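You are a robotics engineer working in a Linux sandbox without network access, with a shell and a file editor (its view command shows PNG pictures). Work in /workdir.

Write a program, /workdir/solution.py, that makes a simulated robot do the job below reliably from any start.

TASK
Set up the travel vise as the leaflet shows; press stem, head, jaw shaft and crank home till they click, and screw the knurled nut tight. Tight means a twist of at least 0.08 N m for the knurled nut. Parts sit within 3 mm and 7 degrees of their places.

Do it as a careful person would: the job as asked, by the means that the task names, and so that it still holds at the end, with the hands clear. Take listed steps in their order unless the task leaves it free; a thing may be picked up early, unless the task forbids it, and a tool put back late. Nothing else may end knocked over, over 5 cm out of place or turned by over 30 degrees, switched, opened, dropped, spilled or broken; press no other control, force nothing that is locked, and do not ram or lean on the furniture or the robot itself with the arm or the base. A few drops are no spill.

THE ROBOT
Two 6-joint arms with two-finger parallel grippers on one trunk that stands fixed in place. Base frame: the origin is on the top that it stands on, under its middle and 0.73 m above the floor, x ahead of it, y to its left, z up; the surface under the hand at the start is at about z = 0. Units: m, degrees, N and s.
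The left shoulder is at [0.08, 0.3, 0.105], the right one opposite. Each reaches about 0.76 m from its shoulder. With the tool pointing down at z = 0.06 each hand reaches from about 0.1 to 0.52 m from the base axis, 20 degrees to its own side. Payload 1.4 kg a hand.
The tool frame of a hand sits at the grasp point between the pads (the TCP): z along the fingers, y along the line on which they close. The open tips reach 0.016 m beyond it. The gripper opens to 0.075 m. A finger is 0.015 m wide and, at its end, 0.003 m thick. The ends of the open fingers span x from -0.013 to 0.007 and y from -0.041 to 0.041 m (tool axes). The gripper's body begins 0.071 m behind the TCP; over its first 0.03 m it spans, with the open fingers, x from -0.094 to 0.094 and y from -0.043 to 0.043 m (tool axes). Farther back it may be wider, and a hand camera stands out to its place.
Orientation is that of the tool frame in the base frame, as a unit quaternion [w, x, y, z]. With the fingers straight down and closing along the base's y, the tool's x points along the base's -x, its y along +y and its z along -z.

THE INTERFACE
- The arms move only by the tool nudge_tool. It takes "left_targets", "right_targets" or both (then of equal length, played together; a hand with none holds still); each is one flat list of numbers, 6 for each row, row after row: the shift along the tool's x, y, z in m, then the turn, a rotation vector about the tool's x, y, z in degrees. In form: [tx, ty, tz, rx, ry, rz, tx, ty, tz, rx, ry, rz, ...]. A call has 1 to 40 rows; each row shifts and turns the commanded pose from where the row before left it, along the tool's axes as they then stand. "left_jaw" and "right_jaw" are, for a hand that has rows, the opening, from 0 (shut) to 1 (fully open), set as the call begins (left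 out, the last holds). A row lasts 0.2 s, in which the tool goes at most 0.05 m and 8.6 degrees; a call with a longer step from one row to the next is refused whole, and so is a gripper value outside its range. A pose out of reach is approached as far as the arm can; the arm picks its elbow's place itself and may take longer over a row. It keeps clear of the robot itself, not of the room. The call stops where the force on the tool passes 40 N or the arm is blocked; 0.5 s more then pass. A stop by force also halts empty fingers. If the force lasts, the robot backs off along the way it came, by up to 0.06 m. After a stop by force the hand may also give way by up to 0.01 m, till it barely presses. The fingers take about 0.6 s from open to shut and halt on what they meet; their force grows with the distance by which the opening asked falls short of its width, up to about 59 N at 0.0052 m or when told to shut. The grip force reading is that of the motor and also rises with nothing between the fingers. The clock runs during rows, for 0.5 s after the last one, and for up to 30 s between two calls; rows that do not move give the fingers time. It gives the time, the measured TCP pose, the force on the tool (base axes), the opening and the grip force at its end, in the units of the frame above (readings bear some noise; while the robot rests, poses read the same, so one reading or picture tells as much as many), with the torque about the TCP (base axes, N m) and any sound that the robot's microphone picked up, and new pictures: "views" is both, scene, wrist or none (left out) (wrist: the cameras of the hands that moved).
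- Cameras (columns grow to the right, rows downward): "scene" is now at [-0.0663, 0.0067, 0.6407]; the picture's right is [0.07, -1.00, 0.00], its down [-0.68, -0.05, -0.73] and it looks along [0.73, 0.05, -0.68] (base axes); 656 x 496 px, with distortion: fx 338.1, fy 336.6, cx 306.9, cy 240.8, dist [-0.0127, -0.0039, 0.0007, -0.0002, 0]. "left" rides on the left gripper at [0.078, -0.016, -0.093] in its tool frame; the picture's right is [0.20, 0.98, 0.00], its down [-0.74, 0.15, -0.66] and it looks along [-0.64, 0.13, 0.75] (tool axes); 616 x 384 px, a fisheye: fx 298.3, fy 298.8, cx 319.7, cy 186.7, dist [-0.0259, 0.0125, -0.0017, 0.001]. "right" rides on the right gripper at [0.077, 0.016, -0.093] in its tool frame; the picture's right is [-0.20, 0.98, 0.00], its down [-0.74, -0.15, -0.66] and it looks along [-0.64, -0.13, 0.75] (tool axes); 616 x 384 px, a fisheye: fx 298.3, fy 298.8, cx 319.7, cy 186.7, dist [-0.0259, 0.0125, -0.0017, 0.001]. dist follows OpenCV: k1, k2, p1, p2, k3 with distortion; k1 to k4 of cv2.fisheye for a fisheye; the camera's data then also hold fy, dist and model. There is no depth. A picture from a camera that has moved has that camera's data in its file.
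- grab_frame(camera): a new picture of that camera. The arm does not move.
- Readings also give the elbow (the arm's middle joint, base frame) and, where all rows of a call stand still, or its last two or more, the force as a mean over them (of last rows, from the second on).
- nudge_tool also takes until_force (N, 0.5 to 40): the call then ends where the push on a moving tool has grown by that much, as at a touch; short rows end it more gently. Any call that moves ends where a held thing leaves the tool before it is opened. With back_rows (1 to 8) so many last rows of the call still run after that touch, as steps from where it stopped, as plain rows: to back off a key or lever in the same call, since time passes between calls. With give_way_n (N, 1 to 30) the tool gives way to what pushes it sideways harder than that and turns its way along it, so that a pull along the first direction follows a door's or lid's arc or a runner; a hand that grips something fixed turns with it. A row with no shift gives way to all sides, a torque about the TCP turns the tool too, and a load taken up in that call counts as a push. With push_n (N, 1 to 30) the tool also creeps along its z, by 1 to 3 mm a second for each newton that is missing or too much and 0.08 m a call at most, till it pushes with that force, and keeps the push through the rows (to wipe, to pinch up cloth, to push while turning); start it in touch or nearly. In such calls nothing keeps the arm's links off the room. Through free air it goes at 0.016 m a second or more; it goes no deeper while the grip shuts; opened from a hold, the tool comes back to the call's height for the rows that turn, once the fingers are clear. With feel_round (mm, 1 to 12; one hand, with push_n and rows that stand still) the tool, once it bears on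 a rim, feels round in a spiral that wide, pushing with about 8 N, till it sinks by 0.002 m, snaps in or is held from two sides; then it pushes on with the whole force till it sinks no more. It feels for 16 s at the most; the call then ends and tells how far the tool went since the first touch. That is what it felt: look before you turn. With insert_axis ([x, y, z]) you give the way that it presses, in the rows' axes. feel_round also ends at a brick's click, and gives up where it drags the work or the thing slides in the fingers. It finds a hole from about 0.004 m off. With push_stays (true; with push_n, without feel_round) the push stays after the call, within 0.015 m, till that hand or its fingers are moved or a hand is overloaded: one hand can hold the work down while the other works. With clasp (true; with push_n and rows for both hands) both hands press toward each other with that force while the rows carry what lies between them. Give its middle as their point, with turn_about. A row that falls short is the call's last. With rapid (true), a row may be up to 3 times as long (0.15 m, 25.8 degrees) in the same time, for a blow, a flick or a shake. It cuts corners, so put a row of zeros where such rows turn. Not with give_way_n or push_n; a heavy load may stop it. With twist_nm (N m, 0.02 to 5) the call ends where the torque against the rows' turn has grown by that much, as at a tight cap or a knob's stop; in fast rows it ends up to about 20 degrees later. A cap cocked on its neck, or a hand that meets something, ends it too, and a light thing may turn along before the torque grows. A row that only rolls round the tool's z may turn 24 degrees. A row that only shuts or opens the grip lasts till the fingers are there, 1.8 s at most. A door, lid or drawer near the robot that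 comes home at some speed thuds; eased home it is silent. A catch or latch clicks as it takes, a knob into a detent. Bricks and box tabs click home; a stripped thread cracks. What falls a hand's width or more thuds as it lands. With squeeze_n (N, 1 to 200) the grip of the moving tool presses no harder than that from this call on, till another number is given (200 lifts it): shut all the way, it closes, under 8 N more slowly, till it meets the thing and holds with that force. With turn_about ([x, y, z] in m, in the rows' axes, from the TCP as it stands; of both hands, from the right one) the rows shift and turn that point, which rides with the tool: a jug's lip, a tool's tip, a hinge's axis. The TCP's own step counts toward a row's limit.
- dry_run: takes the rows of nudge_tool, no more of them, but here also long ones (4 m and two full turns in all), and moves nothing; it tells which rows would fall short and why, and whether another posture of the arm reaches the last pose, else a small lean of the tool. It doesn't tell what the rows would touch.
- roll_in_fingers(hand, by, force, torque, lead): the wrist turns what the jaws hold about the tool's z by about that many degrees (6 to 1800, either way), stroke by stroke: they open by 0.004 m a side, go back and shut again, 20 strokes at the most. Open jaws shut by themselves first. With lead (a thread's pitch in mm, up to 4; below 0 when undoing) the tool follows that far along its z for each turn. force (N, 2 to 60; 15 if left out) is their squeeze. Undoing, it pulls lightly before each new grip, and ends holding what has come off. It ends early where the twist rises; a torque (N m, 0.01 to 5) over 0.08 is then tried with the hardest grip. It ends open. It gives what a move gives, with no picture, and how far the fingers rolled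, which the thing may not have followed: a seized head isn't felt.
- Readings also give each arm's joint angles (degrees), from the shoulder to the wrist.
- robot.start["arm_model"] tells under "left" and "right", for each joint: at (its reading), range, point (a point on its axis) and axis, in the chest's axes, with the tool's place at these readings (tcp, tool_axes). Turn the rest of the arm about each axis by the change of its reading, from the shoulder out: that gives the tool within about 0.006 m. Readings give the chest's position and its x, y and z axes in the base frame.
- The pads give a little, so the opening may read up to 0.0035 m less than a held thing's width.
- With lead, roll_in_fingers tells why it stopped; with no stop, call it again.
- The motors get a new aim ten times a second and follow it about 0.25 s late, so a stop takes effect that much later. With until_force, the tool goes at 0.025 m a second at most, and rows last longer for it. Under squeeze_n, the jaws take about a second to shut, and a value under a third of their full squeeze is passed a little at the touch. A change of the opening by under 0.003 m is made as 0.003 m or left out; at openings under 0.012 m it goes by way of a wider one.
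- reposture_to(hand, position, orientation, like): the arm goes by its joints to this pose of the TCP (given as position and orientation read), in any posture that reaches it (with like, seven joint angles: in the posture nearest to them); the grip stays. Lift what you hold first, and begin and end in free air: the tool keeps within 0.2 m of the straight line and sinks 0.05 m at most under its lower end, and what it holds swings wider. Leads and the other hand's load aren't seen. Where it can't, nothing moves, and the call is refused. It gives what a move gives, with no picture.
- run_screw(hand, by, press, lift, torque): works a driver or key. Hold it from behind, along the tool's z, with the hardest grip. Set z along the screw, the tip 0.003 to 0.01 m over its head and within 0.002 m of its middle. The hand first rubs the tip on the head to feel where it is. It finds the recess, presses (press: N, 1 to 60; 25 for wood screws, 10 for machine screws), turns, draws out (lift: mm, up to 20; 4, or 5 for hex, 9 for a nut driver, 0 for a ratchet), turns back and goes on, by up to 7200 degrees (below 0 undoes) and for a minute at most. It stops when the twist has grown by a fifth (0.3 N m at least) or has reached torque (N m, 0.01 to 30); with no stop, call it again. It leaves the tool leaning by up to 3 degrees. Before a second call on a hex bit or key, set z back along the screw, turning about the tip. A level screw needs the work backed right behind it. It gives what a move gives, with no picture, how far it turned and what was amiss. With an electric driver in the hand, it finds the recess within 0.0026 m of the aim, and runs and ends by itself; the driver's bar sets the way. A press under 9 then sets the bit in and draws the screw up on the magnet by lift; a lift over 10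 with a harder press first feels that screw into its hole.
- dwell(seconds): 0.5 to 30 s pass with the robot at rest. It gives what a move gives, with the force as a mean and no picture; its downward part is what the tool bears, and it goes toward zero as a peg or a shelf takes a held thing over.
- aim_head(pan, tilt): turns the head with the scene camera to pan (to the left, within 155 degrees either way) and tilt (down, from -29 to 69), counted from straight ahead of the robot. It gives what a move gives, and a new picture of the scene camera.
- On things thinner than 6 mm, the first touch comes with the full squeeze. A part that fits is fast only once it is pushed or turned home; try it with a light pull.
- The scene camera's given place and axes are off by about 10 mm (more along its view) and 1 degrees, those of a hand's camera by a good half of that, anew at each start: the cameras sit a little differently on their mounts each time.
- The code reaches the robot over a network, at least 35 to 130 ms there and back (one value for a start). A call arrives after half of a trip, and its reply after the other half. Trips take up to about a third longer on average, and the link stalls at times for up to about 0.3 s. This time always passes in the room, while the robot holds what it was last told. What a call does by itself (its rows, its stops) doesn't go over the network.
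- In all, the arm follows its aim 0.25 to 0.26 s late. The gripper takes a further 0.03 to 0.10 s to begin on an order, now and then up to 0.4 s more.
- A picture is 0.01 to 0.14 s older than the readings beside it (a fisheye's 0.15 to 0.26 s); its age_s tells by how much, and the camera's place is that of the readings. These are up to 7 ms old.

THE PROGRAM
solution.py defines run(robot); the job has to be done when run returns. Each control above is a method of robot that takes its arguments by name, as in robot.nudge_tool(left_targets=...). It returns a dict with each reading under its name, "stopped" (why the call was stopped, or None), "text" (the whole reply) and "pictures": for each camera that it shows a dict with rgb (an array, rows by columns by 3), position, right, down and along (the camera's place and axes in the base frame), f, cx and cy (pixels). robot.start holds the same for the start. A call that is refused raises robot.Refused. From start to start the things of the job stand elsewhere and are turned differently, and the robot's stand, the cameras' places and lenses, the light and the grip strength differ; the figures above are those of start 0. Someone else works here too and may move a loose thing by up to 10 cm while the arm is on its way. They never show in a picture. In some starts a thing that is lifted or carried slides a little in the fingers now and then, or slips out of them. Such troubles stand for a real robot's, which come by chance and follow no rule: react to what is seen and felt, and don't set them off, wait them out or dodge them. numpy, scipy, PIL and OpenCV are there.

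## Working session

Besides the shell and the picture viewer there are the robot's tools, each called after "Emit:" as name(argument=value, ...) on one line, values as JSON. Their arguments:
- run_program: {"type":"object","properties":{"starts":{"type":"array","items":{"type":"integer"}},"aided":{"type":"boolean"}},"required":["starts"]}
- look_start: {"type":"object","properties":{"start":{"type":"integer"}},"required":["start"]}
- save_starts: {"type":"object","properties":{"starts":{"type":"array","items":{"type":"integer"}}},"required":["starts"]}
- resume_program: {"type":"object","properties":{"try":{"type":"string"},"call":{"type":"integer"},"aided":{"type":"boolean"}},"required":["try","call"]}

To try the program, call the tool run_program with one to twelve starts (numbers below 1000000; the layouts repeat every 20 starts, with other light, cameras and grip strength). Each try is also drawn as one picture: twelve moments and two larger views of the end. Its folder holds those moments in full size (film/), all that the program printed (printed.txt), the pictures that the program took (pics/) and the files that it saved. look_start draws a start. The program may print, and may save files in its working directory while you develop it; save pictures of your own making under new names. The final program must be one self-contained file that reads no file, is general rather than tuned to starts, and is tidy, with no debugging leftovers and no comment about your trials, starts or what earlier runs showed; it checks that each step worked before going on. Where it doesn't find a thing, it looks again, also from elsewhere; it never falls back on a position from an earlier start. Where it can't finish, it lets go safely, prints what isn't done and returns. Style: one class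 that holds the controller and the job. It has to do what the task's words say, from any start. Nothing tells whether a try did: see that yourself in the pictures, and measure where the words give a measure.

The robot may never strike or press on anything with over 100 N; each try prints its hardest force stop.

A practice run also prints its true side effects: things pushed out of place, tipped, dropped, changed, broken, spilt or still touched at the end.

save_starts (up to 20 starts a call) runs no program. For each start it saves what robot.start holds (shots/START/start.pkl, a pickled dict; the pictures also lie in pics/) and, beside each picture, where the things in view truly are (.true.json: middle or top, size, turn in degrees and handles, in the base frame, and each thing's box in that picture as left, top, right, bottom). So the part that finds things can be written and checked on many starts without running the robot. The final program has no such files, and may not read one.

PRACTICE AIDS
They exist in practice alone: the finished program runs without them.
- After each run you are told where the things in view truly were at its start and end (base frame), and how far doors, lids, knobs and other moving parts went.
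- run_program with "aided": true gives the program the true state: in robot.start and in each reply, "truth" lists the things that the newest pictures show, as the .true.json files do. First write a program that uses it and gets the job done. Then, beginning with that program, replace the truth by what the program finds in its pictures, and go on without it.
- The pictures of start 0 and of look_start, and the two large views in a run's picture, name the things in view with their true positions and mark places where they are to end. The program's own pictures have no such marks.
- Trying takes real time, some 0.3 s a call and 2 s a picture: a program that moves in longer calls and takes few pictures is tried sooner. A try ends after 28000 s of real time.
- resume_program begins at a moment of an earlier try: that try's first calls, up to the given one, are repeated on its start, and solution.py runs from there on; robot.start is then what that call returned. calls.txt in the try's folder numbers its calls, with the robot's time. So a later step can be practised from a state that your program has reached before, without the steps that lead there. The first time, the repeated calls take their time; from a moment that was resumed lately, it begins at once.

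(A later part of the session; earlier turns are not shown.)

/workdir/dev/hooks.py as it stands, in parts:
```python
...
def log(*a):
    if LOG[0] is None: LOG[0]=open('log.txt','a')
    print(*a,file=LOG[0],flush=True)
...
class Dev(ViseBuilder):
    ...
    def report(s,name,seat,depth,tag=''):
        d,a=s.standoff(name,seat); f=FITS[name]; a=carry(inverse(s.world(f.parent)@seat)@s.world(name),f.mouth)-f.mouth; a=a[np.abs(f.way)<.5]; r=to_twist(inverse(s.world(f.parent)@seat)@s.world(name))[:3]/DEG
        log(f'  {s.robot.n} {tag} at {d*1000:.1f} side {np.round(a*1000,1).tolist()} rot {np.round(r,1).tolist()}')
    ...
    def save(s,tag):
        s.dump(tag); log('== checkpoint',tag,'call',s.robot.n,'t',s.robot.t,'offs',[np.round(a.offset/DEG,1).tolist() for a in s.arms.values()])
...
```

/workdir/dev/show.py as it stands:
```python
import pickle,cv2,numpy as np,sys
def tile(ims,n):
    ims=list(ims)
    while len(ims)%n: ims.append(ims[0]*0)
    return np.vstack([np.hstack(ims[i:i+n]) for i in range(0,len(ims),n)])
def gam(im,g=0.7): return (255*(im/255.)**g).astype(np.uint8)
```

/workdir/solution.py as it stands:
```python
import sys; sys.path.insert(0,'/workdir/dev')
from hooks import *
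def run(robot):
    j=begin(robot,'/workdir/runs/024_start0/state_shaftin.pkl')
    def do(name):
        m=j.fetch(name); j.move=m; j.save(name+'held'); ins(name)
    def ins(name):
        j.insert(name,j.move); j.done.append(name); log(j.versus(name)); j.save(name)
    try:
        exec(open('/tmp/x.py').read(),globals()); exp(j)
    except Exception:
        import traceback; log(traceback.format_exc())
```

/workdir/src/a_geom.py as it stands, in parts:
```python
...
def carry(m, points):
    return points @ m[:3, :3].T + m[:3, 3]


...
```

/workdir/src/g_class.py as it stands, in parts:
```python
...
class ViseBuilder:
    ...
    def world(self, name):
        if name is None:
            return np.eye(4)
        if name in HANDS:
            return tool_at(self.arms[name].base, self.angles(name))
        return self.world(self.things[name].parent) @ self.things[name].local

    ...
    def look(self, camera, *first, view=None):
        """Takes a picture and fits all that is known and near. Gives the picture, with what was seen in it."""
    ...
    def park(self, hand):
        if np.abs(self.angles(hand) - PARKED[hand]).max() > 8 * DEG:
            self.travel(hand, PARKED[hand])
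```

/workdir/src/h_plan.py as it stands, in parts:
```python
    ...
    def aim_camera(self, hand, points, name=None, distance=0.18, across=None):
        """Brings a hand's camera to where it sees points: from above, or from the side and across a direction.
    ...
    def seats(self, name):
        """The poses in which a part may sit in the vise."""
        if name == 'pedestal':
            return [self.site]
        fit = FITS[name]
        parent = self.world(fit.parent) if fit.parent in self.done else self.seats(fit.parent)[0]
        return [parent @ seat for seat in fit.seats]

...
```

```bash
cd /workdir; cat src/i_act.py; cat dev/hooks.py dev/mk.py dev/env.py
```

```text
    # ------------------------------------------------------------ finding

    def nearest_hands(self, point):
        """The free hands, the nearest first."""
        return sorted((hand for hand in HANDS if not self.held(hand) and hand != self.helper),
                      key=lambda hand: np.linalg.norm(self.arms[hand].base - point))

    def visit(self, points, name=None, distance=0.18):
        """Brings a free hand's camera to where it sees points. Gives the hand, or None."""
        hands = self.nearest_hands(points.mean(0))
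        for attempt, hand in enumerate(hands[:1] + hands):
            if attempt and other_hand(hand) in hands:
                self.park(other_hand(hand))
            if self.aim_camera(hand, points, name, distance):
                return hand
        return None

    def confirm(self, name, knocked=False):
        """Looks closely at the place where a part is thought to be, and follows it if it lies farther off."""
        shape, first = MODELS[name], carry(self.world(name), LOOKS[name].anchor)
        for _ in range(3):
            point = carry(self.world(name), LOOKS[name].anchor)
            hand = self.visit(carry(self.world(name), shape.spots[::6]), name, 0.16 + shape.radius)
            view = hand and self.look(hand)
            if not (hand and any(self.spot(view, hand, name, point, reach, knocked) for reach in (0.06, 0.17))):
                break
            if np.linalg.norm(carry(self.world(name), LOOKS[name].anchor) - point) < 0.04:
                self.things[name].rough = False
                return True
        self.misleading.append((name, first))
        self.forget(name)
        return False

    def outlooks(self, name):
        """Pictures in which to look for a lost part: from above, then from the hands all over the table."""
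        for hand in self.nearest_hands(0 * X):
            self.park(hand)
        for _ in range(2):
            yield 'scene', self.picture('scene')
        for x, y in itertools.product((0.2, 0.36, 0.52), (0, -0.18, 0.18, -0.36, 0.34)):
            hand = self.visit(np.array([[x, y, 0]]), distance=0.28)
            if hand:
                yield hand, self.look(hand)

    def find(self, name):
        """Makes sure of where a part is."""
        knocked = name in self.fumbled
        if name in self.things and (not self.things[name].rough or self.confirm(name, knocked)):
            return
        for camera, view in self.outlooks(name):
            if self.spot(view, camera, name, knocked=knocked) and self.confirm(name, knocked):
                return
        self.misleading = []
        self.fumbled.add(name)
        raise RuntimeError(f'the {name} was not found')

    # ------------------------------------------------------------ taking and leaving

    def withdraw(self, hand):
        """Draws a hand back along its fingers."""
        self.glide(hand, self.upright(hand, self.world(hand) @ shift(-HOVER * Z)), 0.008, gain=0)

    def reach_for(self, hand, name, grip, opening):
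        """Brings the open fingers round a part. False if it is not where it was."""
        planned = self.world(name)
        self.travel(hand, self.upright(hand, planned @ grip @ shift(-HOVER * Z)), opening)
        for back in (HOVER, HOVER / 2):
            self.settle(hand, self.upright(hand, self.world(name) @ grip @ shift(-back * Z)), 2 * MM, 3)
            if self.look(hand, name).seen[name] is False:
                self.things[name].rough = True
                return False
            if np.greater(gap(planned @ grip, self.world(name) @ grip), (0.012, 10 if name != 'nut' else 180)).any():
                return False
        self.glide(hand, self.world(name) @ grip @ shift(-4 * MM * Z), 0.005)
        self.settle(hand, self.world(name) @ grip)
        return True

    def shut(self, hand, width, force=200):
        """Grips something of a width; if the fingers find something else, they open again and withdraw."""
        opening = self.arms[hand].opening
        self.set_jaw(hand, 0, squeeze_n=force)
        if -4.5 * MM < self.arms[hand].opening - width < 2 * MM:
            return True
        self.set_jaw(hand, opening)
        self.withdraw(hand)
        return False

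    def pick(self, name, move):
        """Grips a part and lifts it. False if it was not where it was thought to be."""
        hand, grip, width = move.hand, GRIPS[name].poses[move.grip], GRIPS[name].widths[move.grip]
        if not self.reach_for(hand, name, grip, move.opening):
            return False
        miss = (inverse(self.world(name) @ grip) @ self.world(hand))[:3, 3] * [1, 0, 1]
        if not self.shut(hand, width):
            self.things[name].rough = True
            return False
        pads, droop = adjoint(grip @ shift(PAD)), 6 if name == 'pedestal' else 1.5
        self.attach(name, hand, inverse(grip @ shift(miss)), pads @ spread(droop, [0.8, 0.4, 0.8]) @ pads.T)
        self.arms[hand].burden = WEIGHTS.get(name, 0.3)
        self.glide(hand, shift(LIFT * Z) @ self.world(hand), 0.006)
        self.check_hold(hand, name)
        return True

    def check_hold(self, hand, name, *others):
        if self.arms[hand].opening < 1 * MM or self.look(hand, name, *others).seen[name] is False:
            raise RuntimeError(f'the {name} does not sit in the fingers as it should')

    def let_go(self, hand, extra=0.016):
        width = self.arms[hand].opening
        self.set_jaw(hand, width + 0.006)
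        self.set_jaw(hand, width + extra)

    def put(self, name, move):
        """Sets a held part down on the table."""
        hand = move.hand

        def tool(height):
            return shift(height * Z) @ move.place @ inverse(self.things[name].local)
        self.travel(hand, tool(LIFT))
        self.settle(hand, tool(0.012), 1.5 * MM)
        self.check_hold(hand, name)
        self.settle(hand, tool(0.006), 1.5 * MM)
        for height in np.arange(4, -9, -1.5) * MM:
            self.glide(hand, tool(height), gain=0)
            if self.world(hand)[2, 3] - tool(height)[2, 3] > 3.5 * MM:
                break
        self.arms[hand].burden = 0
        self.glide(hand, shift(-2 * MM * Z) @ self.world(hand), gain=0)
        place = self.world(name)
        self.let_go(hand)
        self.lay(name, place, 3, 2)
        self.withdraw(hand)
        self.things[name].rough = not self.look(hand, name).seen[name]

    def fetch(self, name, aside=False):
        """Takes a part with a grip in which it can go to its seat, or only puts it aside. Gives the move."""
        for _ in range(8):
            self.find(name)
            move = self.plan(name, aside)
            if self.pick(name, move):
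                if move.seat is not None:
                    return move
                self.put(name, move)
                if aside:
                    return move
        raise RuntimeError(f'the {name} could not be taken')

    # ------------------------------------------------------------ fitting

    def standoff(self, name, seat):
        """How far a part still has to go to its seat, and how far its mouth is off to the side."""
        fit = FITS[name]
        off = carry(inverse(self.world(fit.parent) @ seat) @ self.world(name), fit.mouth) - fit.mouth
        return -off @ fit.way, np.linalg.norm(off - (off @ fit.way) * fit.way)

    def holding(self, name, seat, depth, aside=0 * X, wiggle=0):
        """The tool's pose that holds a part at this depth before its seat; wiggles tip and turn it about its mouth."""
        fit = FITS[name]
        tip = turn(turn(fit.way, 145 * wiggle)[:3, :3] @ Y, 2 * (wiggle > 0)) @ turn(fit.way, (0, 2, -2)[wiggle % 3])
        return (self.world(fit.parent) @ seat @ shift(fit.mouth + aside - depth * fit.way) @ tip @ shift(-fit.mouth)
                @ inverse(self.things[name].local))

    def push(self, hand, tool, force, rows=2):
        """Holds a pose and pushes with a force at the pads; a hand that steadies the vise pushes back."""
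        aims = {hand: self.command_for(hand, tool) + self.give(hand, self.angles(hand), force, PAD)}
        if self.steady_aim is not None:
            aims[self.helper] = self.steady_aim + self.give(self.helper, self.angles(self.helper), -force, PAD)
        rows = max(rows, *(int(np.abs(aim - self.arms[h].aim).max() / (3 * DEG)) + 1 for h, aim in aims.items()))
        self.drive({h: np.linspace(self.arms[h].aim, aim, rows + 1)[1:] for h, aim in aims.items()})

    def feed(self, name, seat, until, step, patience, aside=0 * X):
        """Moves a held part on toward its seat. Where it catches, the push grows to some newtons and it is wiggled."""
        hand, fit = self.things[name].parent, FITS[name]
        way = (self.world(fit.parent) @ seat)[:3, :3] @ fit.way
        force, stalls, depth = 0, 0, self.standoff(name, seat)[0]
        while depth > until and stalls < (2 if depth < HOME else patience):
            self.push(hand, self.holding(name, seat, depth - step, aside, max(stalls - 2, 0)), force * way)
            now = self.standoff(name, seat)[0]
            if depth - now > 0.8 * MM:
                depth, stalls, force = now, 0, max(force - 0.5, 0)
            else:
                stalls, force = stalls + 1, min(force + 1, patience - 1)
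        return depth

    def watch(self, name, seat):
        """Brings the free hand's camera to where it sees a held part and its place from the side."""
        hand, fit = self.things[name].parent, FITS[name]
        mouth = carry(self.world(fit.parent) @ seat, fit.mouth - fit.travel * fit.way)
        points = mouth + 0.014 * np.array([Z, -Z, Z / 2, -Z / 2, X / 2, -X / 2, Y / 2, -Y / 2])
        if self.aim_camera(other_hand(hand), points, None, 0.22, mouth - self.world(EYES[hand])[:3, 3]):
            self.helper = other_hand(hand)

    def brace(self, name, seat):
        """Grips the vise with the free hand, to push back against a part that goes in from the side."""
        hand, part, fit = BRACING[name].hand, BRACING[name].part, FITS[name]
        grips, step = GRIPS[part], self.handling(part, self.world(part)[None], 0 * X)
        way, tools = self.world(fit.parent)[:3, :3] @ fit.way, step.tools[0]
        costs = step.costs[0, HANDS.index(hand)] + grips.costs + 3 * np.abs(tools[:, 2, 1]) + tools[:, :3, 2] @ way
        costs[np.abs(tools[:, :3, 1] @ way) > 0.5] = np.inf
        for margin, k in itertools.product((0.018, 0.008), np.argsort(costs)[:min(np.isfinite(costs).sum(), 30)]):
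            holder = [(solids, shift(depth * way) @ place, margin) for solids, place in self.arm_solids(other_hand(hand))
                      for depth in (0, self.standoff(name, seat)[0])]
            opening = self.passable(part, hand, k, tools[k], 0 * X, holder)
            if opening:
                break
        else:
            raise RuntimeError(f'no hold on the {part} was found')
        self.helper = hand
        if not (self.reach_for(hand, part, grips.poses[k], opening) and self.shut(hand, grips.widths[k])):
            raise RuntimeError(f'the {part} could not be held')
        self.steady_aim = self.arms[hand].aim
        self.hand_over('pedestal', hand)
        pads = adjoint(inverse(self.things['pedestal'].local) @ shift(PAD))
        self.loosen('pedestal', pads @ spread(0.4, [0.3, 0.8, 0.3]) @ pads.T)

    def dismiss(self):
        """The helping hand lets go of the vise, if it holds it, and goes away."""
        hand, self.helper, self.steady_aim = self.helper, None, None
        if hand and self.held(hand):
            place = self.world('pedestal')
            self.let_go(hand)
            self.lay('pedestal', place, 2, 2)
            self.withdraw(hand)
            self.look(hand)
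        if hand:
            self.park(hand)

    def align(self, name, seat):
        """Brings a held part in line with its place, a little short of it."""
        hand, travel = self.things[name].parent, FITS[name].travel
        for distance in (0.012, 0.005, 0.005, 0.005):
            self.settle(hand, self.holding(name, seat, travel + distance))
            before = self.holding(name, seat, travel)
            self.check_hold(hand, name)
            if self.helper:
                self.look(self.helper)
            if distance < 0.01 and gap(before, self.holding(name, seat, travel))[0] < 0.6 * MM:
                break

    def approach(self, name, seat, aside):
        hand, travel = self.things[name].parent, FITS[name].travel
        self.align(name, seat)
        self.settle(hand, self.holding(name, seat, travel + 0.004, aside), 0.6 * MM)
        for distance in (3, 2, 1, 0):
            self.glide(hand, self.holding(name, seat, travel + distance * MM, aside), gain=0.4)

    def engage(self, name, seat):
        """Starts a held part into its place; after a miss it looks anew and aims a little to the side."""
        hand, fit = self.things[name].parent, FITS[name]
        for k in range(8):
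            aside = (k > 1) * 1.3 * MM * turn(fit.way, 120 * k + 60 * (k > 4))[:3, :3] @ Y
            self.approach(name, seat, aside)
            self.feed(name, seat, fit.travel - 5 * MM, 2.5 * MM, 5, aside)
            self.check_hold(hand, name)
            depth, off = self.standoff(name, seat)
            if depth < fit.travel - 3 * MM and off < 3 * MM:
                return
            self.push(hand, self.holding(name, seat, fit.travel + 0.006), 0 * X)
        raise RuntimeError(f'the {name} did not go in')

    def press(self, name, seat):
        """Pushes a part home with a growing force, until it clicks."""
        hand, fit = self.things[name].parent, FITS[name]
        way, depth = (self.world(fit.parent) @ seat)[:3, :3] @ fit.way, self.standoff(name, seat)[0]
        for k, force in enumerate(range(6, 35, 2)):
            depth = max(min(depth, self.standoff(name, seat)[0] + force * FLEX), 0)
            self.push(hand, self.holding(name, seat, depth - 2 * MM, wiggle=max(k - 4, 0)), force * way, 3)
            if name in self.clicked:
                break
        self.push(hand, self.holding(name, seat, 0), (force + 2) * way, 3)
        self.push(hand, self.holding(name, seat, 0 if name in self.clicked else depth), 0 * X, 5)
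        if name not in self.clicked:
            raise RuntimeError(f'the {name} did not click')

    def insert(self, name, move):
        hand, fit = move.hand, FITS[name]
        seat = fit.seats[move.seat]
        self.travel(hand, self.holding(name, seat, fit.travel + 0.012))
        self.watch(name, seat)
        if name in BRACING:
            self.align(name, seat)
            self.brace(name, seat)
        self.engage(name, seat)
        if name not in BRACING:
            self.dismiss()
        depth = self.feed(name, seat, 0, 5 * MM, 4 if fit.clicks else 10)
        if fit.clicks:
            self.press(name, seat)
        elif depth > HOME:
            raise RuntimeError(f'the {name} jammed')
        self.leave(name)

    def leave(self, name):
        """Lets go of a part in the vise and looks whether it sits right."""
        hand, fit = self.things[name].parent, FITS[name]
        self.push(hand, self.world(hand), 0 * X)
        self.let_go(hand)
        self.attach(name, fit.parent, fit.seats[0], spread(3, 1 + 3 * np.abs(fit.way)))
        self.withdraw(hand)
        self.dismiss()
        seen = self.look(hand, name).seen[name]
        self.report(name, fit.seats[0], 0, f'left {seen}')
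"""dev wrappers: logging, overlays, checkpoints"""
exec(open("/workdir/dev/env.py").read())
import os
def fmt(t): return np.round(np.asarray(t)*np.r_[[57.3]*3,[1000]*3],1).tolist()
LOG=[None]
def log(*a):
    if LOG[0] is None: LOG[0]=open('log.txt','a')
    print(*a,file=LOG[0],flush=True)
class Spy:
    def __init__(s,r,n=0): s.r=r; s.n=n; s.start=r.start; s.Refused=r.Refused; s.truth=r.start.get('truth'); s.t=0
    def __getattr__(s,k):
        f=getattr(s.r,k)
        def g(**kw):
            rep=f(**kw)
            if k!='dry_run' or True: s.n+=1
            if rep.get('truth') and rep.get('pictures'): s.truth=rep['truth']
            s.t=rep.get('t',s.t); s.last=rep
            extra=[l for l in rep['text'].split('\n') if any(w in l.lower() for w in('sound','click','thud','reach','stopp','slip','roll','crack','heard','left the'))]
            if extra or rep.get('stopped'): log('   #',s.n,k,rep.get('stopped'),' | '.join(extra)[:400])
            return rep
        return g
class Dev(ViseBuilder):
    npic=0
    def picture(s,c):
        v=super().picture(c); v.n=s.robot.n; s.dump(f'p{v.n:03d}',(c,s.robot.last['pictures'][c])); return v
    def absorb(s,name,eye,fit):
        s.fits=getattr(s,'fits',{}); tw=to_twist(inverse(s.world(name))@s.world(eye)@fit.place); s.fits[name]=f"{name[:4]} {quality(fit)*100:.0f}"; b=inverse(s.world(eye))@s.world(name)@shift(s.shape(name).middle if name not in HANDS else 0*X)
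        super().absorb(name,eye,fit); g=gap(b,inverse(s.world(eye))@s.world(name)@shift(s.shape(name).middle if name not in HANDS else 0*X))
        if g[0]>.0005 or g[1]>.7: s.fits[name]+=f' d{g[0]*1000:.1f},{g[1]:.1f}'
    def snap(s,view,camera,tag=''):
        im=cv2.resize(gam(view.rgb[...,::-1],.8),None,fx=2,fy=2,interpolation=cv2.INTER_CUBIC); back=inverse(s.world(EYES[camera]))
        for n in s.bodies():
            o=outline(view,s.shape(n),back@s.world(n),s.screens(camera,n)); st=getattr(view,'seen',{}).get(n)
            for p in o.pixels: cv2.circle(im,tuple(np.rint((p*2+.5)*16).astype(int)),10,{True:(0,255,0),False:(0,0,255),None:(255,0,255)}[st],-1,cv2.LINE_AA,4)
        if view.fisheye: im=im[::-1,::-1]
        cv2.imwrite(f'o{s.robot.n:03d}_{camera}{tag}.jpg',im)
    def look(s,camera,*a,**k):
        s.fits={}; t=time.time(); v=super().look(camera,*a,**k)
        log(' look',s.robot.n,camera[0],'; '.join(s.fits.values()),'MISS' if False in v.seen.values() else '',[n for n,x in v.seen.items() if x is False] or ''); s.snap(v,camera); return v
    def spot(s,view,camera,name,*a,**k):
        s.fits={}; t=time.time(); r=super().spot(view,camera,name,*a,**k)
        log(' spot',s.robot.n,camera,name,r,s.fits.get(name),s.versus(name),f'{time.time()-t:.1f}s')
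        if name=='nut' or camera!='scene': s.snap(view,camera,'s')
        return r
    def versus(s,name):
        if name not in s.things: return ''
        W=s.world(name); c=carry(W,MODELS[name].middle)*1000; out=f'at {np.round(c,1).tolist()} yaw {heading(W):.1f}'
        for t in s.robot.truth or []:
            if t['name']==TRUE.get(name): out+=f" err {np.round(c-np.array(t['centre'])*1000,1).tolist()} tyaw {t['yaw']} tilt {t['tilt']}"
        return out
    def route(s,hand,goal,*o):
        t=time.time(); p=super().route(hand,goal,*o)
        if p is None or time.time()-t>2: log(' route',hand,p and len(p),f'{time.time()-t:.1f}s')
        return p
    def report(s,name,seat,depth,tag=''):
        d,a=s.standoff(name,seat); f=FITS[name]; a=carry(inverse(s.world(f.parent)@seat)@s.world(name),f.mouth)-f.mouth; a=a[np.abs(f.way)<.5]; r=to_twist(inverse(s.world(f.parent)@seat)@s.world(name))[:3]/DEG
        log(f'  {s.robot.n} {tag} at {d*1000:.1f} side {np.round(a*1000,1).tolist()} rot {np.round(r,1).tolist()}')
    trace=None
    def push(s,hand,tool,force,*a):
        super().push(hand,tool,force,*a)
        if s.trace: s.trace.append(f'{s.standoff(*s.trace[0])[0]*1000:.1f}'+(f'/{np.linalg.norm(force):.0f}N' if np.linalg.norm(force)>.4 else ''))
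    def traced(s,f,name,seat,*a):
        s.trace=[(name,seat)]
        try: return f(name,seat,*a)
        finally:
            t=s.trace[1:]; s.trace=None; s.report(name,seat,0,f.__name__+' '+' '.join(t if len(t)<14 or f.__name__=='press' else t[:3]+['..']+t[-9:]))
    def feed(s,*a): return s.traced(super().feed,*a)
    def press(s,*a): return s.traced(super().press,*a)
    def plan(s,name,*a):
        t=time.time(); m=super().plan(name,*a); T=s.world(name)@GRIPS[name].poses[m.grip]
        log('PLAN',name,m.hand,'grip',m.grip,'seat',m.seat,f'cost {m.cost:.1f} open {m.opening*1000:.0f} q',np.round(angles_for(s.arms[m.hand].base,T)/DEG).tolist(),'->',np.round(angles_for(s.arms[m.hand].base,m.place@GRIPS[name].poses[m.grip])/DEG).tolist(),np.round(m.place[:3,3]*1000).tolist(),f'{time.time()-t:.1f}s'); return m
    def set_jaw(s,hand,o,**k):
        n=s.held(hand); super().set_jaw(hand,o,**k)
        if o==0: log(' jaw',s.robot.n,hand,f'{o*1000:.0f} -> {s.arms[hand].opening*1000:.1f}',s.now[hand+'_grasp_force'])
    def settle(s,hand,tool,*a,**k):
        n=s.robot.n; super().settle(hand,tool,*a,**k); m=to_twist(inverse(tool)@s.world(hand))
        if np.linalg.norm(m[3:])>0.002: log(' settle',n,s.robot.n,fmt(m))
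    def dump(s,tag,extra=None):
        d={k:v for k,v in s.__dict__.items() if k!='robot'}; d['now']={k:v for k,v in s.now.items() if k!='pictures'}; d['extra']=extra
        for a in s.arms.values(): a.lens=Record(**{k:getattr(a.lens,k) for k in('focal','centre','dist','fisheye','size')}) if s.robot.n>2 else a.lens
        pickle.dump((s.robot.n,d),open(f'state_{tag}.pkl','wb'))
    def save(s,tag):
        s.dump(tag); log('== checkpoint',tag,'call',s.robot.n,'t',s.robot.t,'offs',[np.round(a.offset/DEG,1).tolist() for a in s.arms.values()])
def begin(robot,state=None):
    if state is None: return Dev(Spy(robot))
    n,d=pickle.load(open(state,'rb')); j=Dev.__new__(Dev); j.__dict__.update(d); j.robot=Spy(robot,n)
    for k,v in dict(helper=None,steady_aim=None,clicked=set()).items(): j.__dict__.setdefault(k,v)
    for h,a in j.arms.items():
        a.__dict__.setdefault('trail',[])
        if not hasattr(a,'lens'): a.lens=view_of(pickle.load(open('/workdir/shots/0/start.pkl','rb'))['pictures'][h])
    return j

def replay(run,n):
    """offline: state and view at picture n"""
    f=glob.glob(f'/workdir/runs/{run}*/state_p{n:03d}.pkl')[0]; os.chdir('/workdir/v'); LOG[0]=sys.stdout
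    j=begin(Record(start={},Refused=Exception),f); return j,j.extra[0],view_of(j.extra[1])
"""mk.py RUN TAG step step ... : writes a dev driver that resumes from a checkpoint"""
import sys,glob,pickle
sys.path.insert(0,'/workdir/dev')
run,tag,*steps=sys.argv[1:]
f=glob.glob(f'/workdir/runs/{run}*/state_{tag}.pkl')[0]
body=''.join(f'        {s}\n' for s in steps)
open('/workdir/solution.py','w').write(f'''import sys; sys.path.insert(0,'/workdir/dev')
from hooks import *
def run(robot):
    j=begin(robot,'{f}')
    def do(name):
        m=j.fetch(name); j.move=m; j.save(name+'held'); ins(name)
    def ins(name):
        j.insert(name,j.move); j.done.append(name); log(j.versus(name)); j.save(name)
    try:
{body}    except Exception:
        import traceback; log(traceback.format_exc())
''')
from hooks import *
print(f.split('/state')[0].replace('/workdir/',''),'call',pickle.load(open(f,'rb'))[0])
import os; os.environ["OMP_NUM_THREADS"]=os.environ["OPENBLAS_NUM_THREADS"]="1"
import sys,pickle,json,time,glob; sys.path.insert(0,'/workdir/dev')
from show import tile,gam
SRC=''.join(open(f).read() for f in sorted(glob.glob('/workdir/src/[a-y]_*.py')))
_f=f'/tmp/src_{__import__("zlib").crc32(SRC.encode())}.py'; open(_f,'w').write(SRC); exec(compile(SRC,_f,'exec'))
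np.set_printoptions(precision=2,suppress=True,linewidth=170)
def overlay(view,items,zoom=4,pad=12,size=None,g=.75,others=()):
    S=[outline(view,s,p,others) for s,p in items]; px=np.vstack([s.pixels for s in S])
    if len(px)==0: return np.zeros((size[1],size[0],3),np.uint8) if size else None
    lo=px.min(0)-pad;hi=px.max(0)+pad
    if size: zoom=min(size[0]/(hi-lo)[0],size[1]/(hi-lo)[1],8); wh=np.array(size)
    else: wh=((hi-lo)*zoom).astype(int)
    c=(lo+hi)/2; sg=-1 if view.fisheye else 1
    A=np.c_[np.eye(2)*zoom*sg,wh/2-c*zoom*sg]
    im=cv2.warpAffine(gam(view.rgb[...,::-1],g),A,tuple(int(x) for x in wh),flags=cv2.INTER_CUBIC)
    for s in S:
        for p,o in zip(s.pixels,s.outer): cv2.circle(im,tuple(np.rint((A@np.r_[p,1])*16).astype(int)),14,(0,255,0) if o else (255,0,255),-1,cv2.LINE_AA,4)
    return im
TRUE={'pedestal':'vise pedestal','stem':'square stem','sleeve':'brass sleeve','rest':'bobbin rest','screen':'sight screen','head':'vise head','shaft':'jaw shaft','crank':'rotary crank','nut':'knurled nut'}
def true_pose(n,t):
    R=turn(Z,t['yaw'])
    if n=='head': R=R@turn(Z,180)@turn(X,-90)
    if n=='shaft': R=R@turn(Z,180)
    if n=='crank': R=R@turn(Z,90)@turn(X,-90)@turn(X,-7.1)
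    return shift(t['centre'])@R@shift(-MODELS[n].middle)
```

```bash
cd /workdir; ls runs | tail -8; ls runs/025*/ | head -80; ls runs/025*/film; cat runs/025*/log.txt | cut -c1-260; ls v | head -80
```

```text
018_start0
019_start0
020_start0
021_start0
022_start0
023_start0
024_start0
025_start0
calls.txt
film
film.png
log.txt
o632_right.jpg
o636_right.jpg
o639_right.jpg
o675_left.jpg
o677_right.jpg
pics
printed.txt
solution.py
state_p632.pkl
state_p636.pkl
state_p639.pkl
state_p675.pkl
state_p677.pkl
state_regrip.pkl
state_shaft.pkl
00_697s.png
01_697s.png
02_697s.png
03_734s.png
04_734s.png
05_734s.png
06_734s.png
07_734s.png
08_734s.png
09_766s.png
10_766s.png
11_766s.png
 look 632 r shaf 71 d1.7,0.8; pede 82 d1.0,0.2; scre 75 d0.6,0.1; rest 77; head 63; slee 62  
  632  at 1.5 side [0.5, 0.4] rot [0.0, 0.5, -0.7]
at [172.3, -66.6, 135.8] yaw -88.9 err [-5.7, 0.4, 1.8] tyaw 54.0 tilt 91 at [171.5, -35.4, 131.1] yaw -88.1 err [-5.5, 2.6, 2.1] tyaw 92.0 tilt 1
102 0.018000000000000002 70.72955018432653
 look 636 r shaf 57 d2.0,0.7; scre 71; rest 60 MISS ['head']
 look 639 r shaf 56; scre 59; rest 58; head 58  
 jaw 647 right 0 -> 17.0 59.0
True True
  647  at 2.1 side [0.6, 0.3] rot [0.0, 0.2, -0.9]
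== checkpoint regrip call 647 t 726.8 offs [[-0.3, 0.8, -0.3, 2.3, -2.5, -2.4], [0.1, 0.6, -0.7, 2.1, 0.4, -1.7]]
2 0.3 R [ 4.84 -1.5   2.4 ] L [-0.82 -0.37  0.6 ] dq [ 1.5 -0.6 -0.2 -2.  -0.1  1. ] 9mm
4 0.3 R [ 7.99 -0.4   0.02] L [-2.12 -0.33  1.69] dq [ 1.9 -0.7  0.  -3.  -0.4  1.5] 12mm
6 -0.1 R [ 8.66 -1.32 -0.19] L [-3.3   0.02 -0.01] dq [ 2.  -0.7 -0.1 -3.7 -1.1  1.5] 15mm
8 -0.4 R [7.62 0.51 0.32] L [-5.52 -0.3   0.68] dq [ 2.3 -1.3  0.2 -4.8 -1.5  1.9] 19mm
10 -0.6 R [ 7.07 -1.06 -0.79] L [-6.7   0.15  0.58] dq [ 2.2 -0.8 -0.2 -4.9 -2.5  1.7] 22mm
12 -1.1 R [13.61 -0.   -0.77] L [-11.28   0.82  -0.12] dq [ 2.4 -1.  -0.3 -5.4 -3.   1.5] 25mm
14 -1.3 R [11.72  0.17 -0.67] L [-13.96  -1.36  -2.24] dq [ 2.3 -0.5 -0.6 -5.8 -4.1  1.4] 28mm
16 -1.5 R [12.89 -0.58 -0.97] L [-12.92  -0.41  -1.03] dq [ 2.1 -0.4 -0.7 -6.5 -5.2  1.2] 32mm
18 -1.8 R [15.2  -0.36 -0.97] L [-16.66   1.43   0.07] dq [ 2.2 -0.6 -0.7 -7.3 -5.9  1.3] 35mm
20 -2.0 R [14.69 -0.54 -1.27] L [-14.77   0.96  -1.43] dq [ 2.5 -0.7 -0.8 -7.9 -6.3  1.3] 38mm
22 -2.1 R [17.05  0.78 -2.15] L [-18.16   1.3   -2.84] dq [ 2.6 -0.6 -1.  -8.5 -7.   1.2] 42mm
24 -2.4 R [17.87  1.63 -0.35] L [-18.68   0.8   -0.24] dq [ 3.  -0.7 -1.  -9.3 -7.3  1.6] 45mm
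26 -2.5 R [18.97 -1.29 -2.66] L [-20.47   1.08  -2.14] dq [ 2.9 -0.6 -1.1 -9.7 -8.3  1.2] 48mm
28 -2.9 R [17.66 -1.54 -3.07] L [-22.31   0.05  -1.85] dq [  3.1  -0.9  -1.1 -10.7  -8.8   1.7] 51mm
30 -3.4 R [22.13  0.19 -2.55] L [-23.26   1.2   -3.95] dq [  3.3  -0.9  -1.4 -11.   -9.2   1.2] 54mm
32 -3.8 R [25.15  0.68 -3.83] L [-26.73  -0.29  -1.67] dq [  3.4  -1.1  -1.6 -11.2  -9.8   1.2] 58mm
34 -4.3 R [22.79 -1.02 -4.55] L [-26.41   0.21  -2.46] dq [  3.4  -0.8  -1.4 -12.4 -10.7   1.4] 60mm
36 -4.5 R [24.41 -0.48 -4.54] L [-29.39   0.72  -2.17] dq [  3.6  -1.3  -1.5 -13.  -10.8   2. ] 64mm
38 -4.6 R [26.11 -0.36 -2.94] L [-30.68   0.96  -1.77] dq [  3.9  -1.1  -1.8 -13.2 -11.5   1.1] 66mm
 look 675 l scre 71 d3.4,0.8; rest 69 d0.9,0.1; shaf 83 d0.3,1.7; stem 68; head 67 d0.7,0.3  
 look 677 r shaf 61 d2.2,1.6; scre 75 d1.7,0.2; rest 57; head 64 d0.6,0.2  
  677 left True at -0.2 side [-0.2, 0.6] rot [-0.1, 0.2, 0.1]
at [171.6, -65.6, 134.9] yaw -88.4 err [-6.4, 2.4, 0.9] tyaw 49.0 tilt 91 at [170.9, -36.1, 129.6] yaw -88.4 err [-6.1, 1.9, 0.6] tyaw 92.0 tilt 1
== checkpoint shaft call 677 t 766.3 offs [[-0.3, 0.8, -0.3, 2.3, -2.5, -2.4], [0.2, 0.5, -0.5, 2.0, 0.4, -1.6]]
a.jpg
a.png
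b.jpg
col.pkl
grid004.pkl
lay.png
m0.png
m10.png
o039_lefts.jpg
o043_left.jpg
o046_left.jpg
o056_left.jpg
o319_right.jpg
o324_right.jpg
o334_left.jpg
o341_right.jpg
o395_right.jpg
p_crank.png
p_head.png
p_nut.png
p_pedestal.png
p_rest.png
p_screen.png
p_shaft.png
p_sleeve.png
p_stem.png
```

```bash
cd /workdir; python dev/m.py 025 675 677; ls runs/025*/pics; cat dev/m.py; cat dev/last.sh; tail -5 runs/025*/calls.txt | cut -c1-200
```

```text
688_left.json
688_left.png
692_right.json
692_right.png
696_right.json
696_right.png
699_right.json
699_right.png
736_left.json
736_left.png
738_right.json
738_right.png
"""montage: m.py run n n n ... (overlay numbers)"""
import sys,glob,cv2,numpy as np
import os
if os.path.exists('/workdir/v/a.jpg'): os.remove('/workdir/v/a.jpg')
d=glob.glob(f'/workdir/runs/{sys.argv[1]}*')[0]; ims=[]
for n in sys.argv[2:]:
    f=sorted(glob.glob(f'{d}/o{int(n):03d}_*.jpg'))
    if not f: continue
    f=f[-1]; im=cv2.imread(f)
    if 'scene' in f: im=cv2.resize(im,(1016,768))[:,108:908]
    else: im=im[:,216:1016]
    im=cv2.resize(im,(600,576),interpolation=cv2.INTER_AREA); cv2.putText(im,n,(5,20),0,.7,(0,255,255),2); ims.append(im)
c=min(3,len(ims)) if len(ims)!=4 else 2
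while len(ims)%c: ims.append(ims[0]*0)
cv2.imwrite('/workdir/v/a.jpg',np.vstack([np.hstack(ims[i:i+c]) for i in range(0,len(ims),c)]))
#!/bin/bash
cd /workdir/runs; d=$(ls -d * | tail -1); echo $d $(date +%H:%M); grep -v "^ spot 2 scene" $d/log.txt | cut -c1-${1:-260}
673 758.1 s nudge_tool
674 759.7 s nudge_tool
675 759.7 s grab_frame
676 766.3 s nudge_tool
677 766.4 s grab_frame
```

View /workdir/runs/025_start0/film.png

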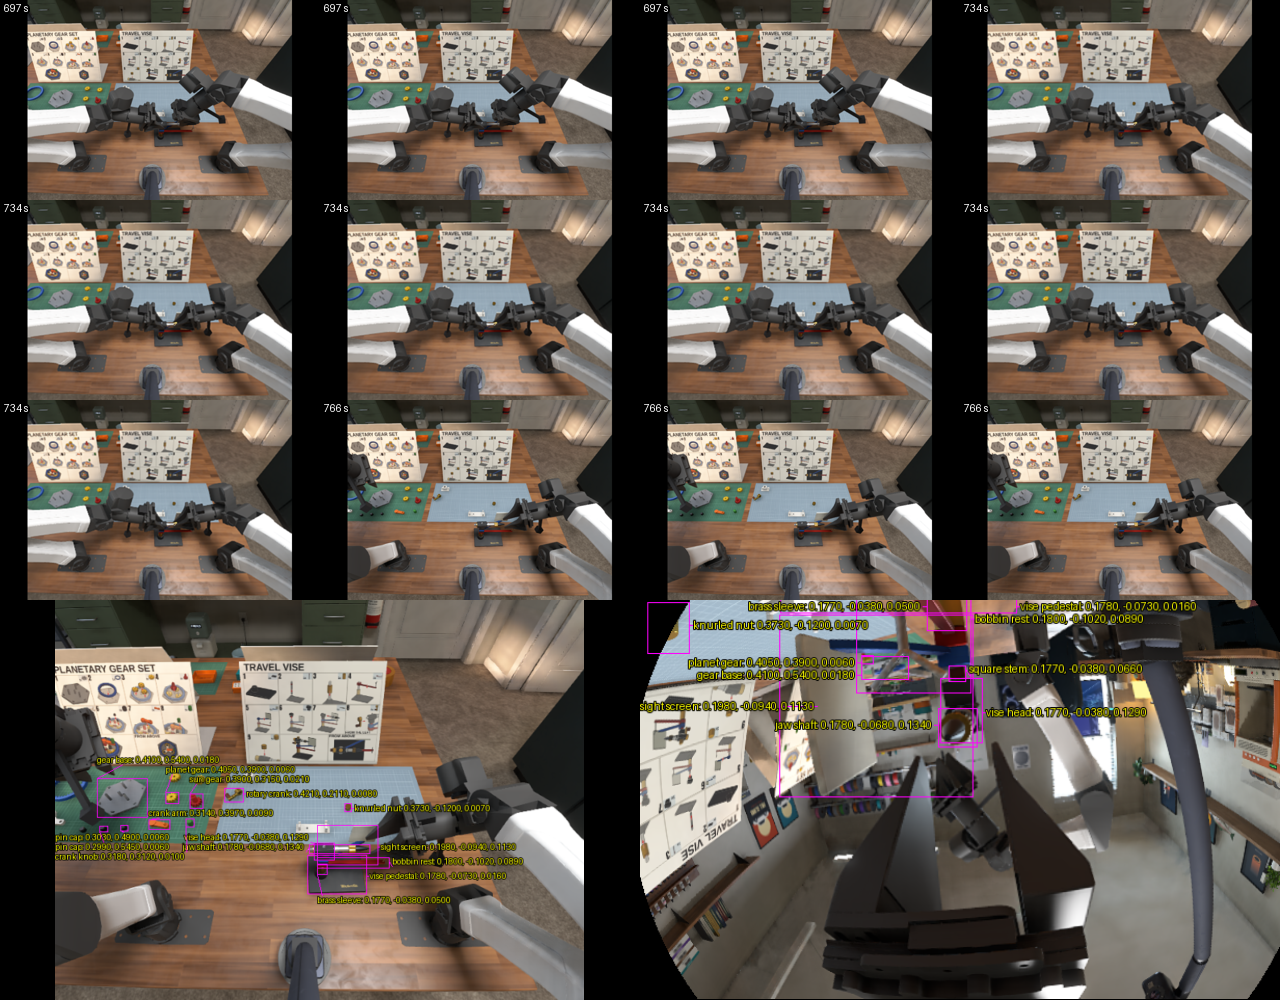

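```bash
cd /workdir; python -c "
import cv2,numpy as np
a=cv2.imread('runs/025_start0/pics/736_left.png')[::-1,::-1]
b=cv2.imread('runs/025_start0/pics/688_left.png')[::-1,::-1]
cv2.imwrite('v/a.jpg',np.vstack([cv2.resize(a,None,fx=2,fy=2,interpolation=cv2.INTER_CUBIC),cv2.resize(b,None,fx=2,fy=2,interpolation=cv2.INTER_CUBIC)]))
"; cat runs/024*/log.txt | cut -c1-250; cat runs/023*/log.txt | cut -c1-250 | tail -22
```

```text
  626 feed 38.5 34.3 30.9 27.4 23.1 18.7 14.1 9.6 5.7 2.9 -0.2 at -0.2 side [-1.3, 0.1] rot [0.3, -0.2, -0.1]
 look 627 r pede 83 d0.9,0.2; scre 74 d0.7,0.1; rest 73 d0.6,0.0; shaf 73; head 60; slee 73  
 look 628 l scre 64; rest 72; stem 71; head 66  
  628  at 0.2 side [-0.5, 0.5] rot [0.3, -0.1, -0.1]
== checkpoint shaftin call 628 t 707.4 offs [[-0.3, 0.8, -0.3, 2.3, -2.5, -2.4], [0.1, 0.7, -0.7, 2.1, 0.4, -1.6]]
2 -1.7 R [4.31 0.34 0.41] L [-1.73 -0.83 -1.31] dq [ 1.1 -0.1 -0.2 -3.3 -0.7  0.9] L [-0.2 -0.8  0.4 -1.   0.3 -0.1] 17mm [171.26 -27.07 138.41]
4 -2.4 R [ 4.78 -0.58 -0.49] L [-2.73 -0.79 -1.01] dq [ 1.1 -0.  -0.6 -5.4 -2.   0.7] L [-0.3 -0.9  0.1 -2.1  0.1 -0.2] 28mm [170.28 -27.51 138.12]
6 -3.3 R [ 8.05  1.11 -0.87] L [-6.18  0.73 -0.21] dq [ 1.4 -0.1 -0.7 -7.5 -2.8  1. ] L [-0.4 -0.9 -0.1 -3.4  0.4 -0.1] 38mm [170.09 -27.91 138.32]
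8 -3.7 R [ 9.15  0.89 -3.97] L [-6.    0.03 -0.81] dq [ 1.5 -0.2 -0.9 -9.7 -3.9  1. ] L [-0.4 -0.8 -0.3 -4.7  0.8 -0.2] 49mm [170.21 -27.91 138.52]
10 -4.2 R [ 9.43  0.37 -2.97] L [-9.62 -0.42 -3.03] dq [  1.7  -0.2  -1.1 -12.   -4.9   0.9] L [-0.5 -0.7 -0.7 -5.8  1.  -0.2] 61mm [170.13 -28.23 138.71]
12 -4.6 R [ 9.32  0.16 -1.28] L [-9.78  0.67 -0.62] dq [  2.   -0.1  -1.6 -13.9  -5.7   0.9] L [-0.7 -0.7 -1.  -6.9  1.  -0.2] 72mm [170.14 -28.26 138.82]
14 -5.3 R [15.05  0.94 -1.16] L [-13.21   0.09   1.47] dq [  2.3  -0.2  -1.7 -16.2  -6.5   1.2] L [-1.  -0.8 -1.3 -7.9  0.9 -0.2] 83mm [170.55 -28.29 138.73]
16 -6.0 R [16.61 -0.1  -3.06] L [-13.36   1.21  -1.62] dq [  2.    0.   -2.1 -18.2  -8.    0.9] L [-1.1 -0.7 -1.6 -9.   1.1 -0.2] 94mm [170.47 -28.41 139.03]
18 -6.6 R [18.55  0.92 -2.25] L [-16.28   0.63  -3.04] dq [  2.3   0.   -2.5 -20.3  -8.8   0.9] L [ -1.2  -0.6  -1.8 -10.4   1.4  -0.3] 105mm [170.57 -28.5  139.23]
20 -7.2 R [17.97  1.44 -2.05] L [-16.33   2.03  -1.83] dq [  2.3   0.2  -2.8 -22.5  -9.9   0.8] L [ -1.3  -0.6  -2.  -11.6   1.6  -0.4] 116mm [170.59 -28.81 139.52]
22 -7.7 R [20.56  1.14 -1.64] L [-20.21  -0.03  -1.95] dq [  2.7   0.2  -3.2 -24.5 -10.6   1. ] L [ -1.5  -0.6  -2.2 -12.9   1.7  -0.4] 127mm [170.79 -28.81 139.62]
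24 -8.4 R [23.   -0.74 -3.55] L [-20.38   0.77  -1.44] dq [  2.8   0.2  -3.4 -26.7 -11.6   1. ] L [ -1.6  -0.5  -2.5 -14.    2.   -0.4] 138mm [170.8  -29.02 139.81]
   # 641 nudge_tool stopped in row 3 (right hand): the arm was blocked; the commanded pose is now the measured one stopped in row 3 (right hand): the arm was blocked; the commanded pose is now the measured one
Traceback (most recent call last):
  File "solution.py", line 10, in run
    exec(open('/tmp/x.py').read(),globals()); exp(j)
                                              ~~~^^^
  File "<string>", line 6, in exp
  File "/workdir/dev/hooks.py", line 60, in push
    super().push(hand,tool,force,*a)
    ~~~~~~~~~~~~^^^^^^^^^^^^^^^^^^^^
  File "/tmp/src_3718094073.py", line 1642, in push
    self.drive({h: np.linspace(self.arms[h].aim, aim, rows + 1)[1:] for h, aim in aims.items()})
    ~~~~~~~~~~^^^^^^^^^^^^^^^^^^^^^^^^^^^^^^^^^^^^^^^^^^^^^^^^^^^^^^^^^^^^^^^^^^^^^^^^^^^^^^^^^^
  File "/tmp/src_3718094073.py", line 1094, in drive
    raise RuntimeError(self.now['stopped'] or 'a pose was out of reach')
RuntimeError: stopped in row 3 (right hand): the arm was blocked; the commanded pose is now the measured one

  File "/tmp/src_3718094073.py", line 1761, in insert
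    self.press(name, seat)
    ~~~~~~~~~~^^^^^^^^^^^^
  File "/workdir/dev/hooks.py", line 68, in press
    def press(s,*a): return s.traced(super().press,*a)
                            ~~~~~~~~^^^^^^^^^^^^^^^^^^
  File "/workdir/dev/hooks.py", line 64, in traced
    try: return f(name,seat,*a)
                ~^^^^^^^^^^^^^^
  File "/tmp/src_3718094073.py", line 1740, in press
    self.push(hand, self.holding(name, seat, depth - 2 * MM, wiggle=max(k - 4, 0)), force * way, 3)
    ~~~~~~~~~^^^^^^^^^^^^^^^^^^^^^^^^^^^^^^^^^^^^^^^^^^^^^^^^^^^^^^^^^^^^^^^^^^^^^^^^^^^^^^^^^^^^^^
  File "/workdir/dev/hooks.py", line 60, in push
    super().push(hand,tool,force,*a)
    ~~~~~~~~~~~~^^^^^^^^^^^^^^^^^^^^
  File "/tmp/src_3718094073.py", line 1642, in push
    self.drive({h: np.linspace(self.arms[h].aim, aim, rows + 1)[1:] for h, aim in aims.items()})
    ~~~~~~~~~~^^^^^^^^^^^^^^^^^^^^^^^^^^^^^^^^^^^^^^^^^^^^^^^^^^^^^^^^^^^^^^^^^^^^^^^^^^^^^^^^^^
  File "/tmp/src_3718094073.py", line 1094, in drive
    raise RuntimeError(self.now['stopped'] or 'a pose was out of reach')
RuntimeError: stopped in row 3 (right hand): the arm was blocked; the commanded pose is now the measured one
```

View /workdir/v/a.jpg

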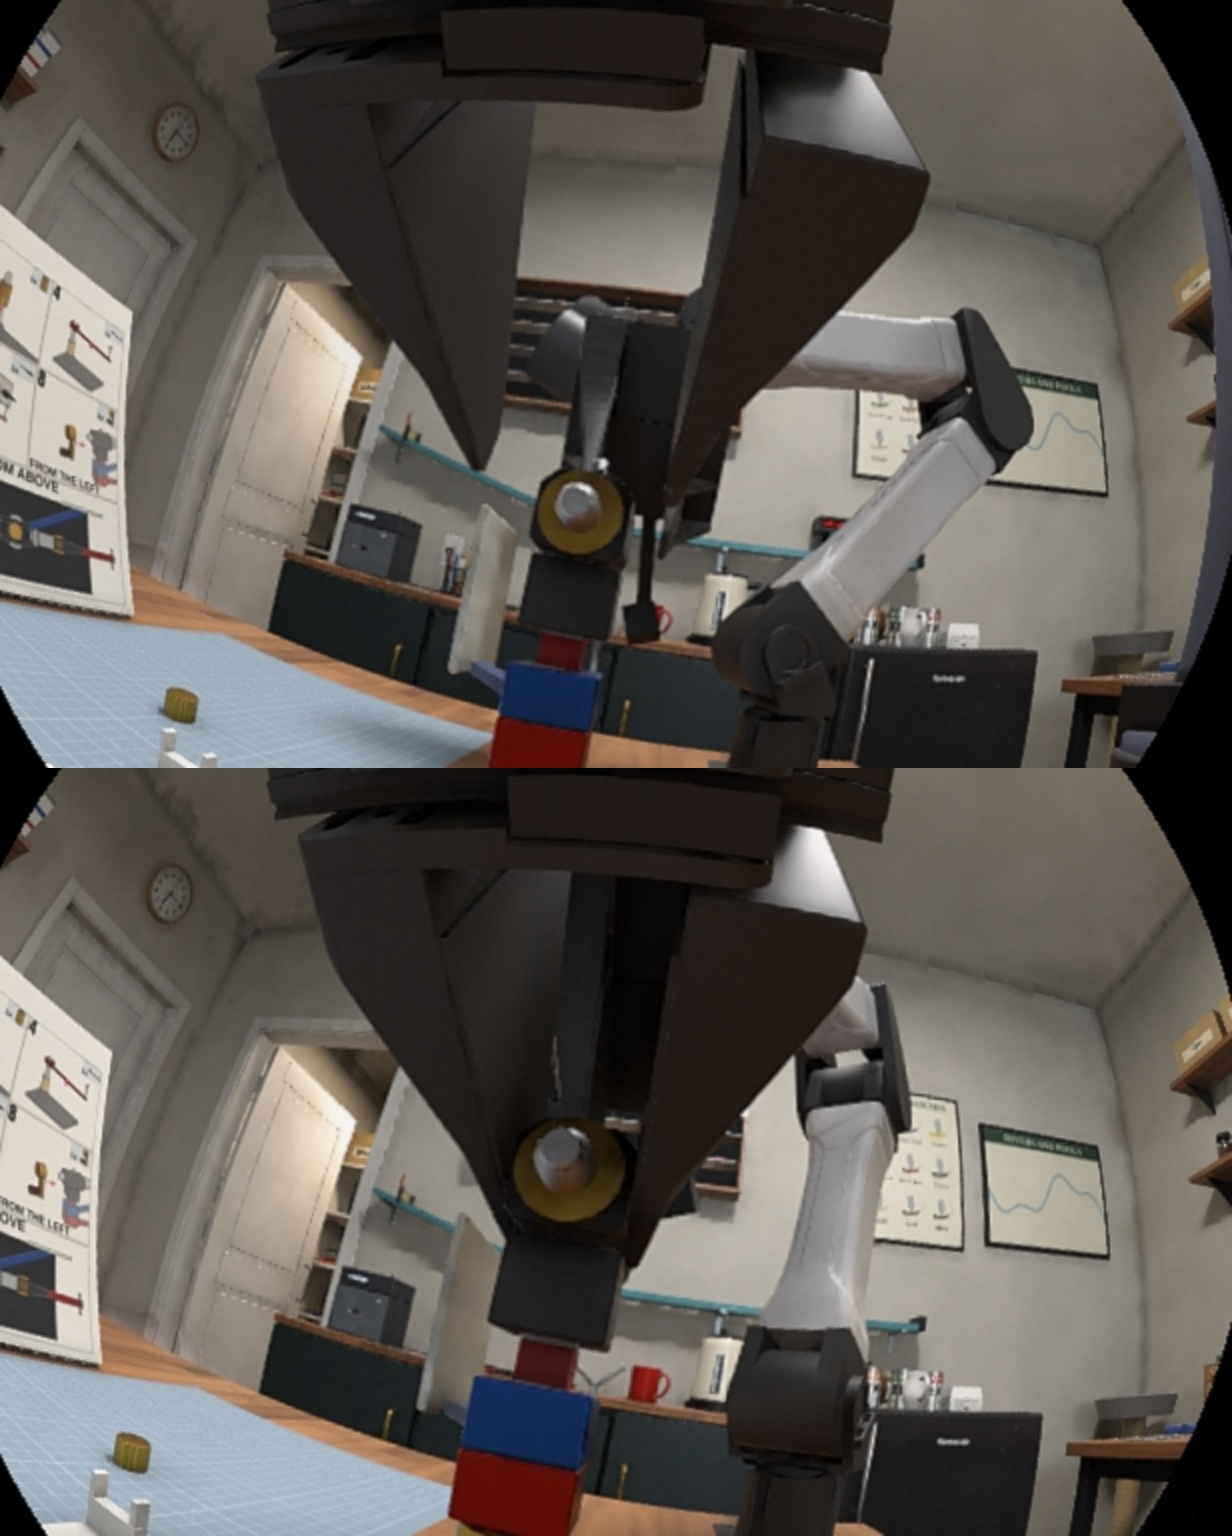

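```bash
cd /workdir; cat > /tmp/x.py <<'E'
def exp(j):
    H=j.world('head')
    pts=carry(H,np.array([[19,0,0],[25,0,0],[10,0,0],[19,0,9],[19,0,-9]])*MM)
    j.park('right')
    ok=j.aim_camera('left',pts,'shaft',0.15); log(ok); j.look('left'); j.report('shaft',FITS['shaft'].seats[0],0)
    j.park('left')
    ok=j.aim_camera('right',pts,'shaft',0.15,across=H[:3,0]); log(ok); j.look('right'); j.report('shaft',FITS['shaft'].seats[0],0)
    log(j.robot.truth)
    j.save('seen')
E
python dev/mk.py 025 shaft "exec(open('/tmp/x.py').read(),globals()); exp(j)"
```

```text
runs/025_start0 call 677
```

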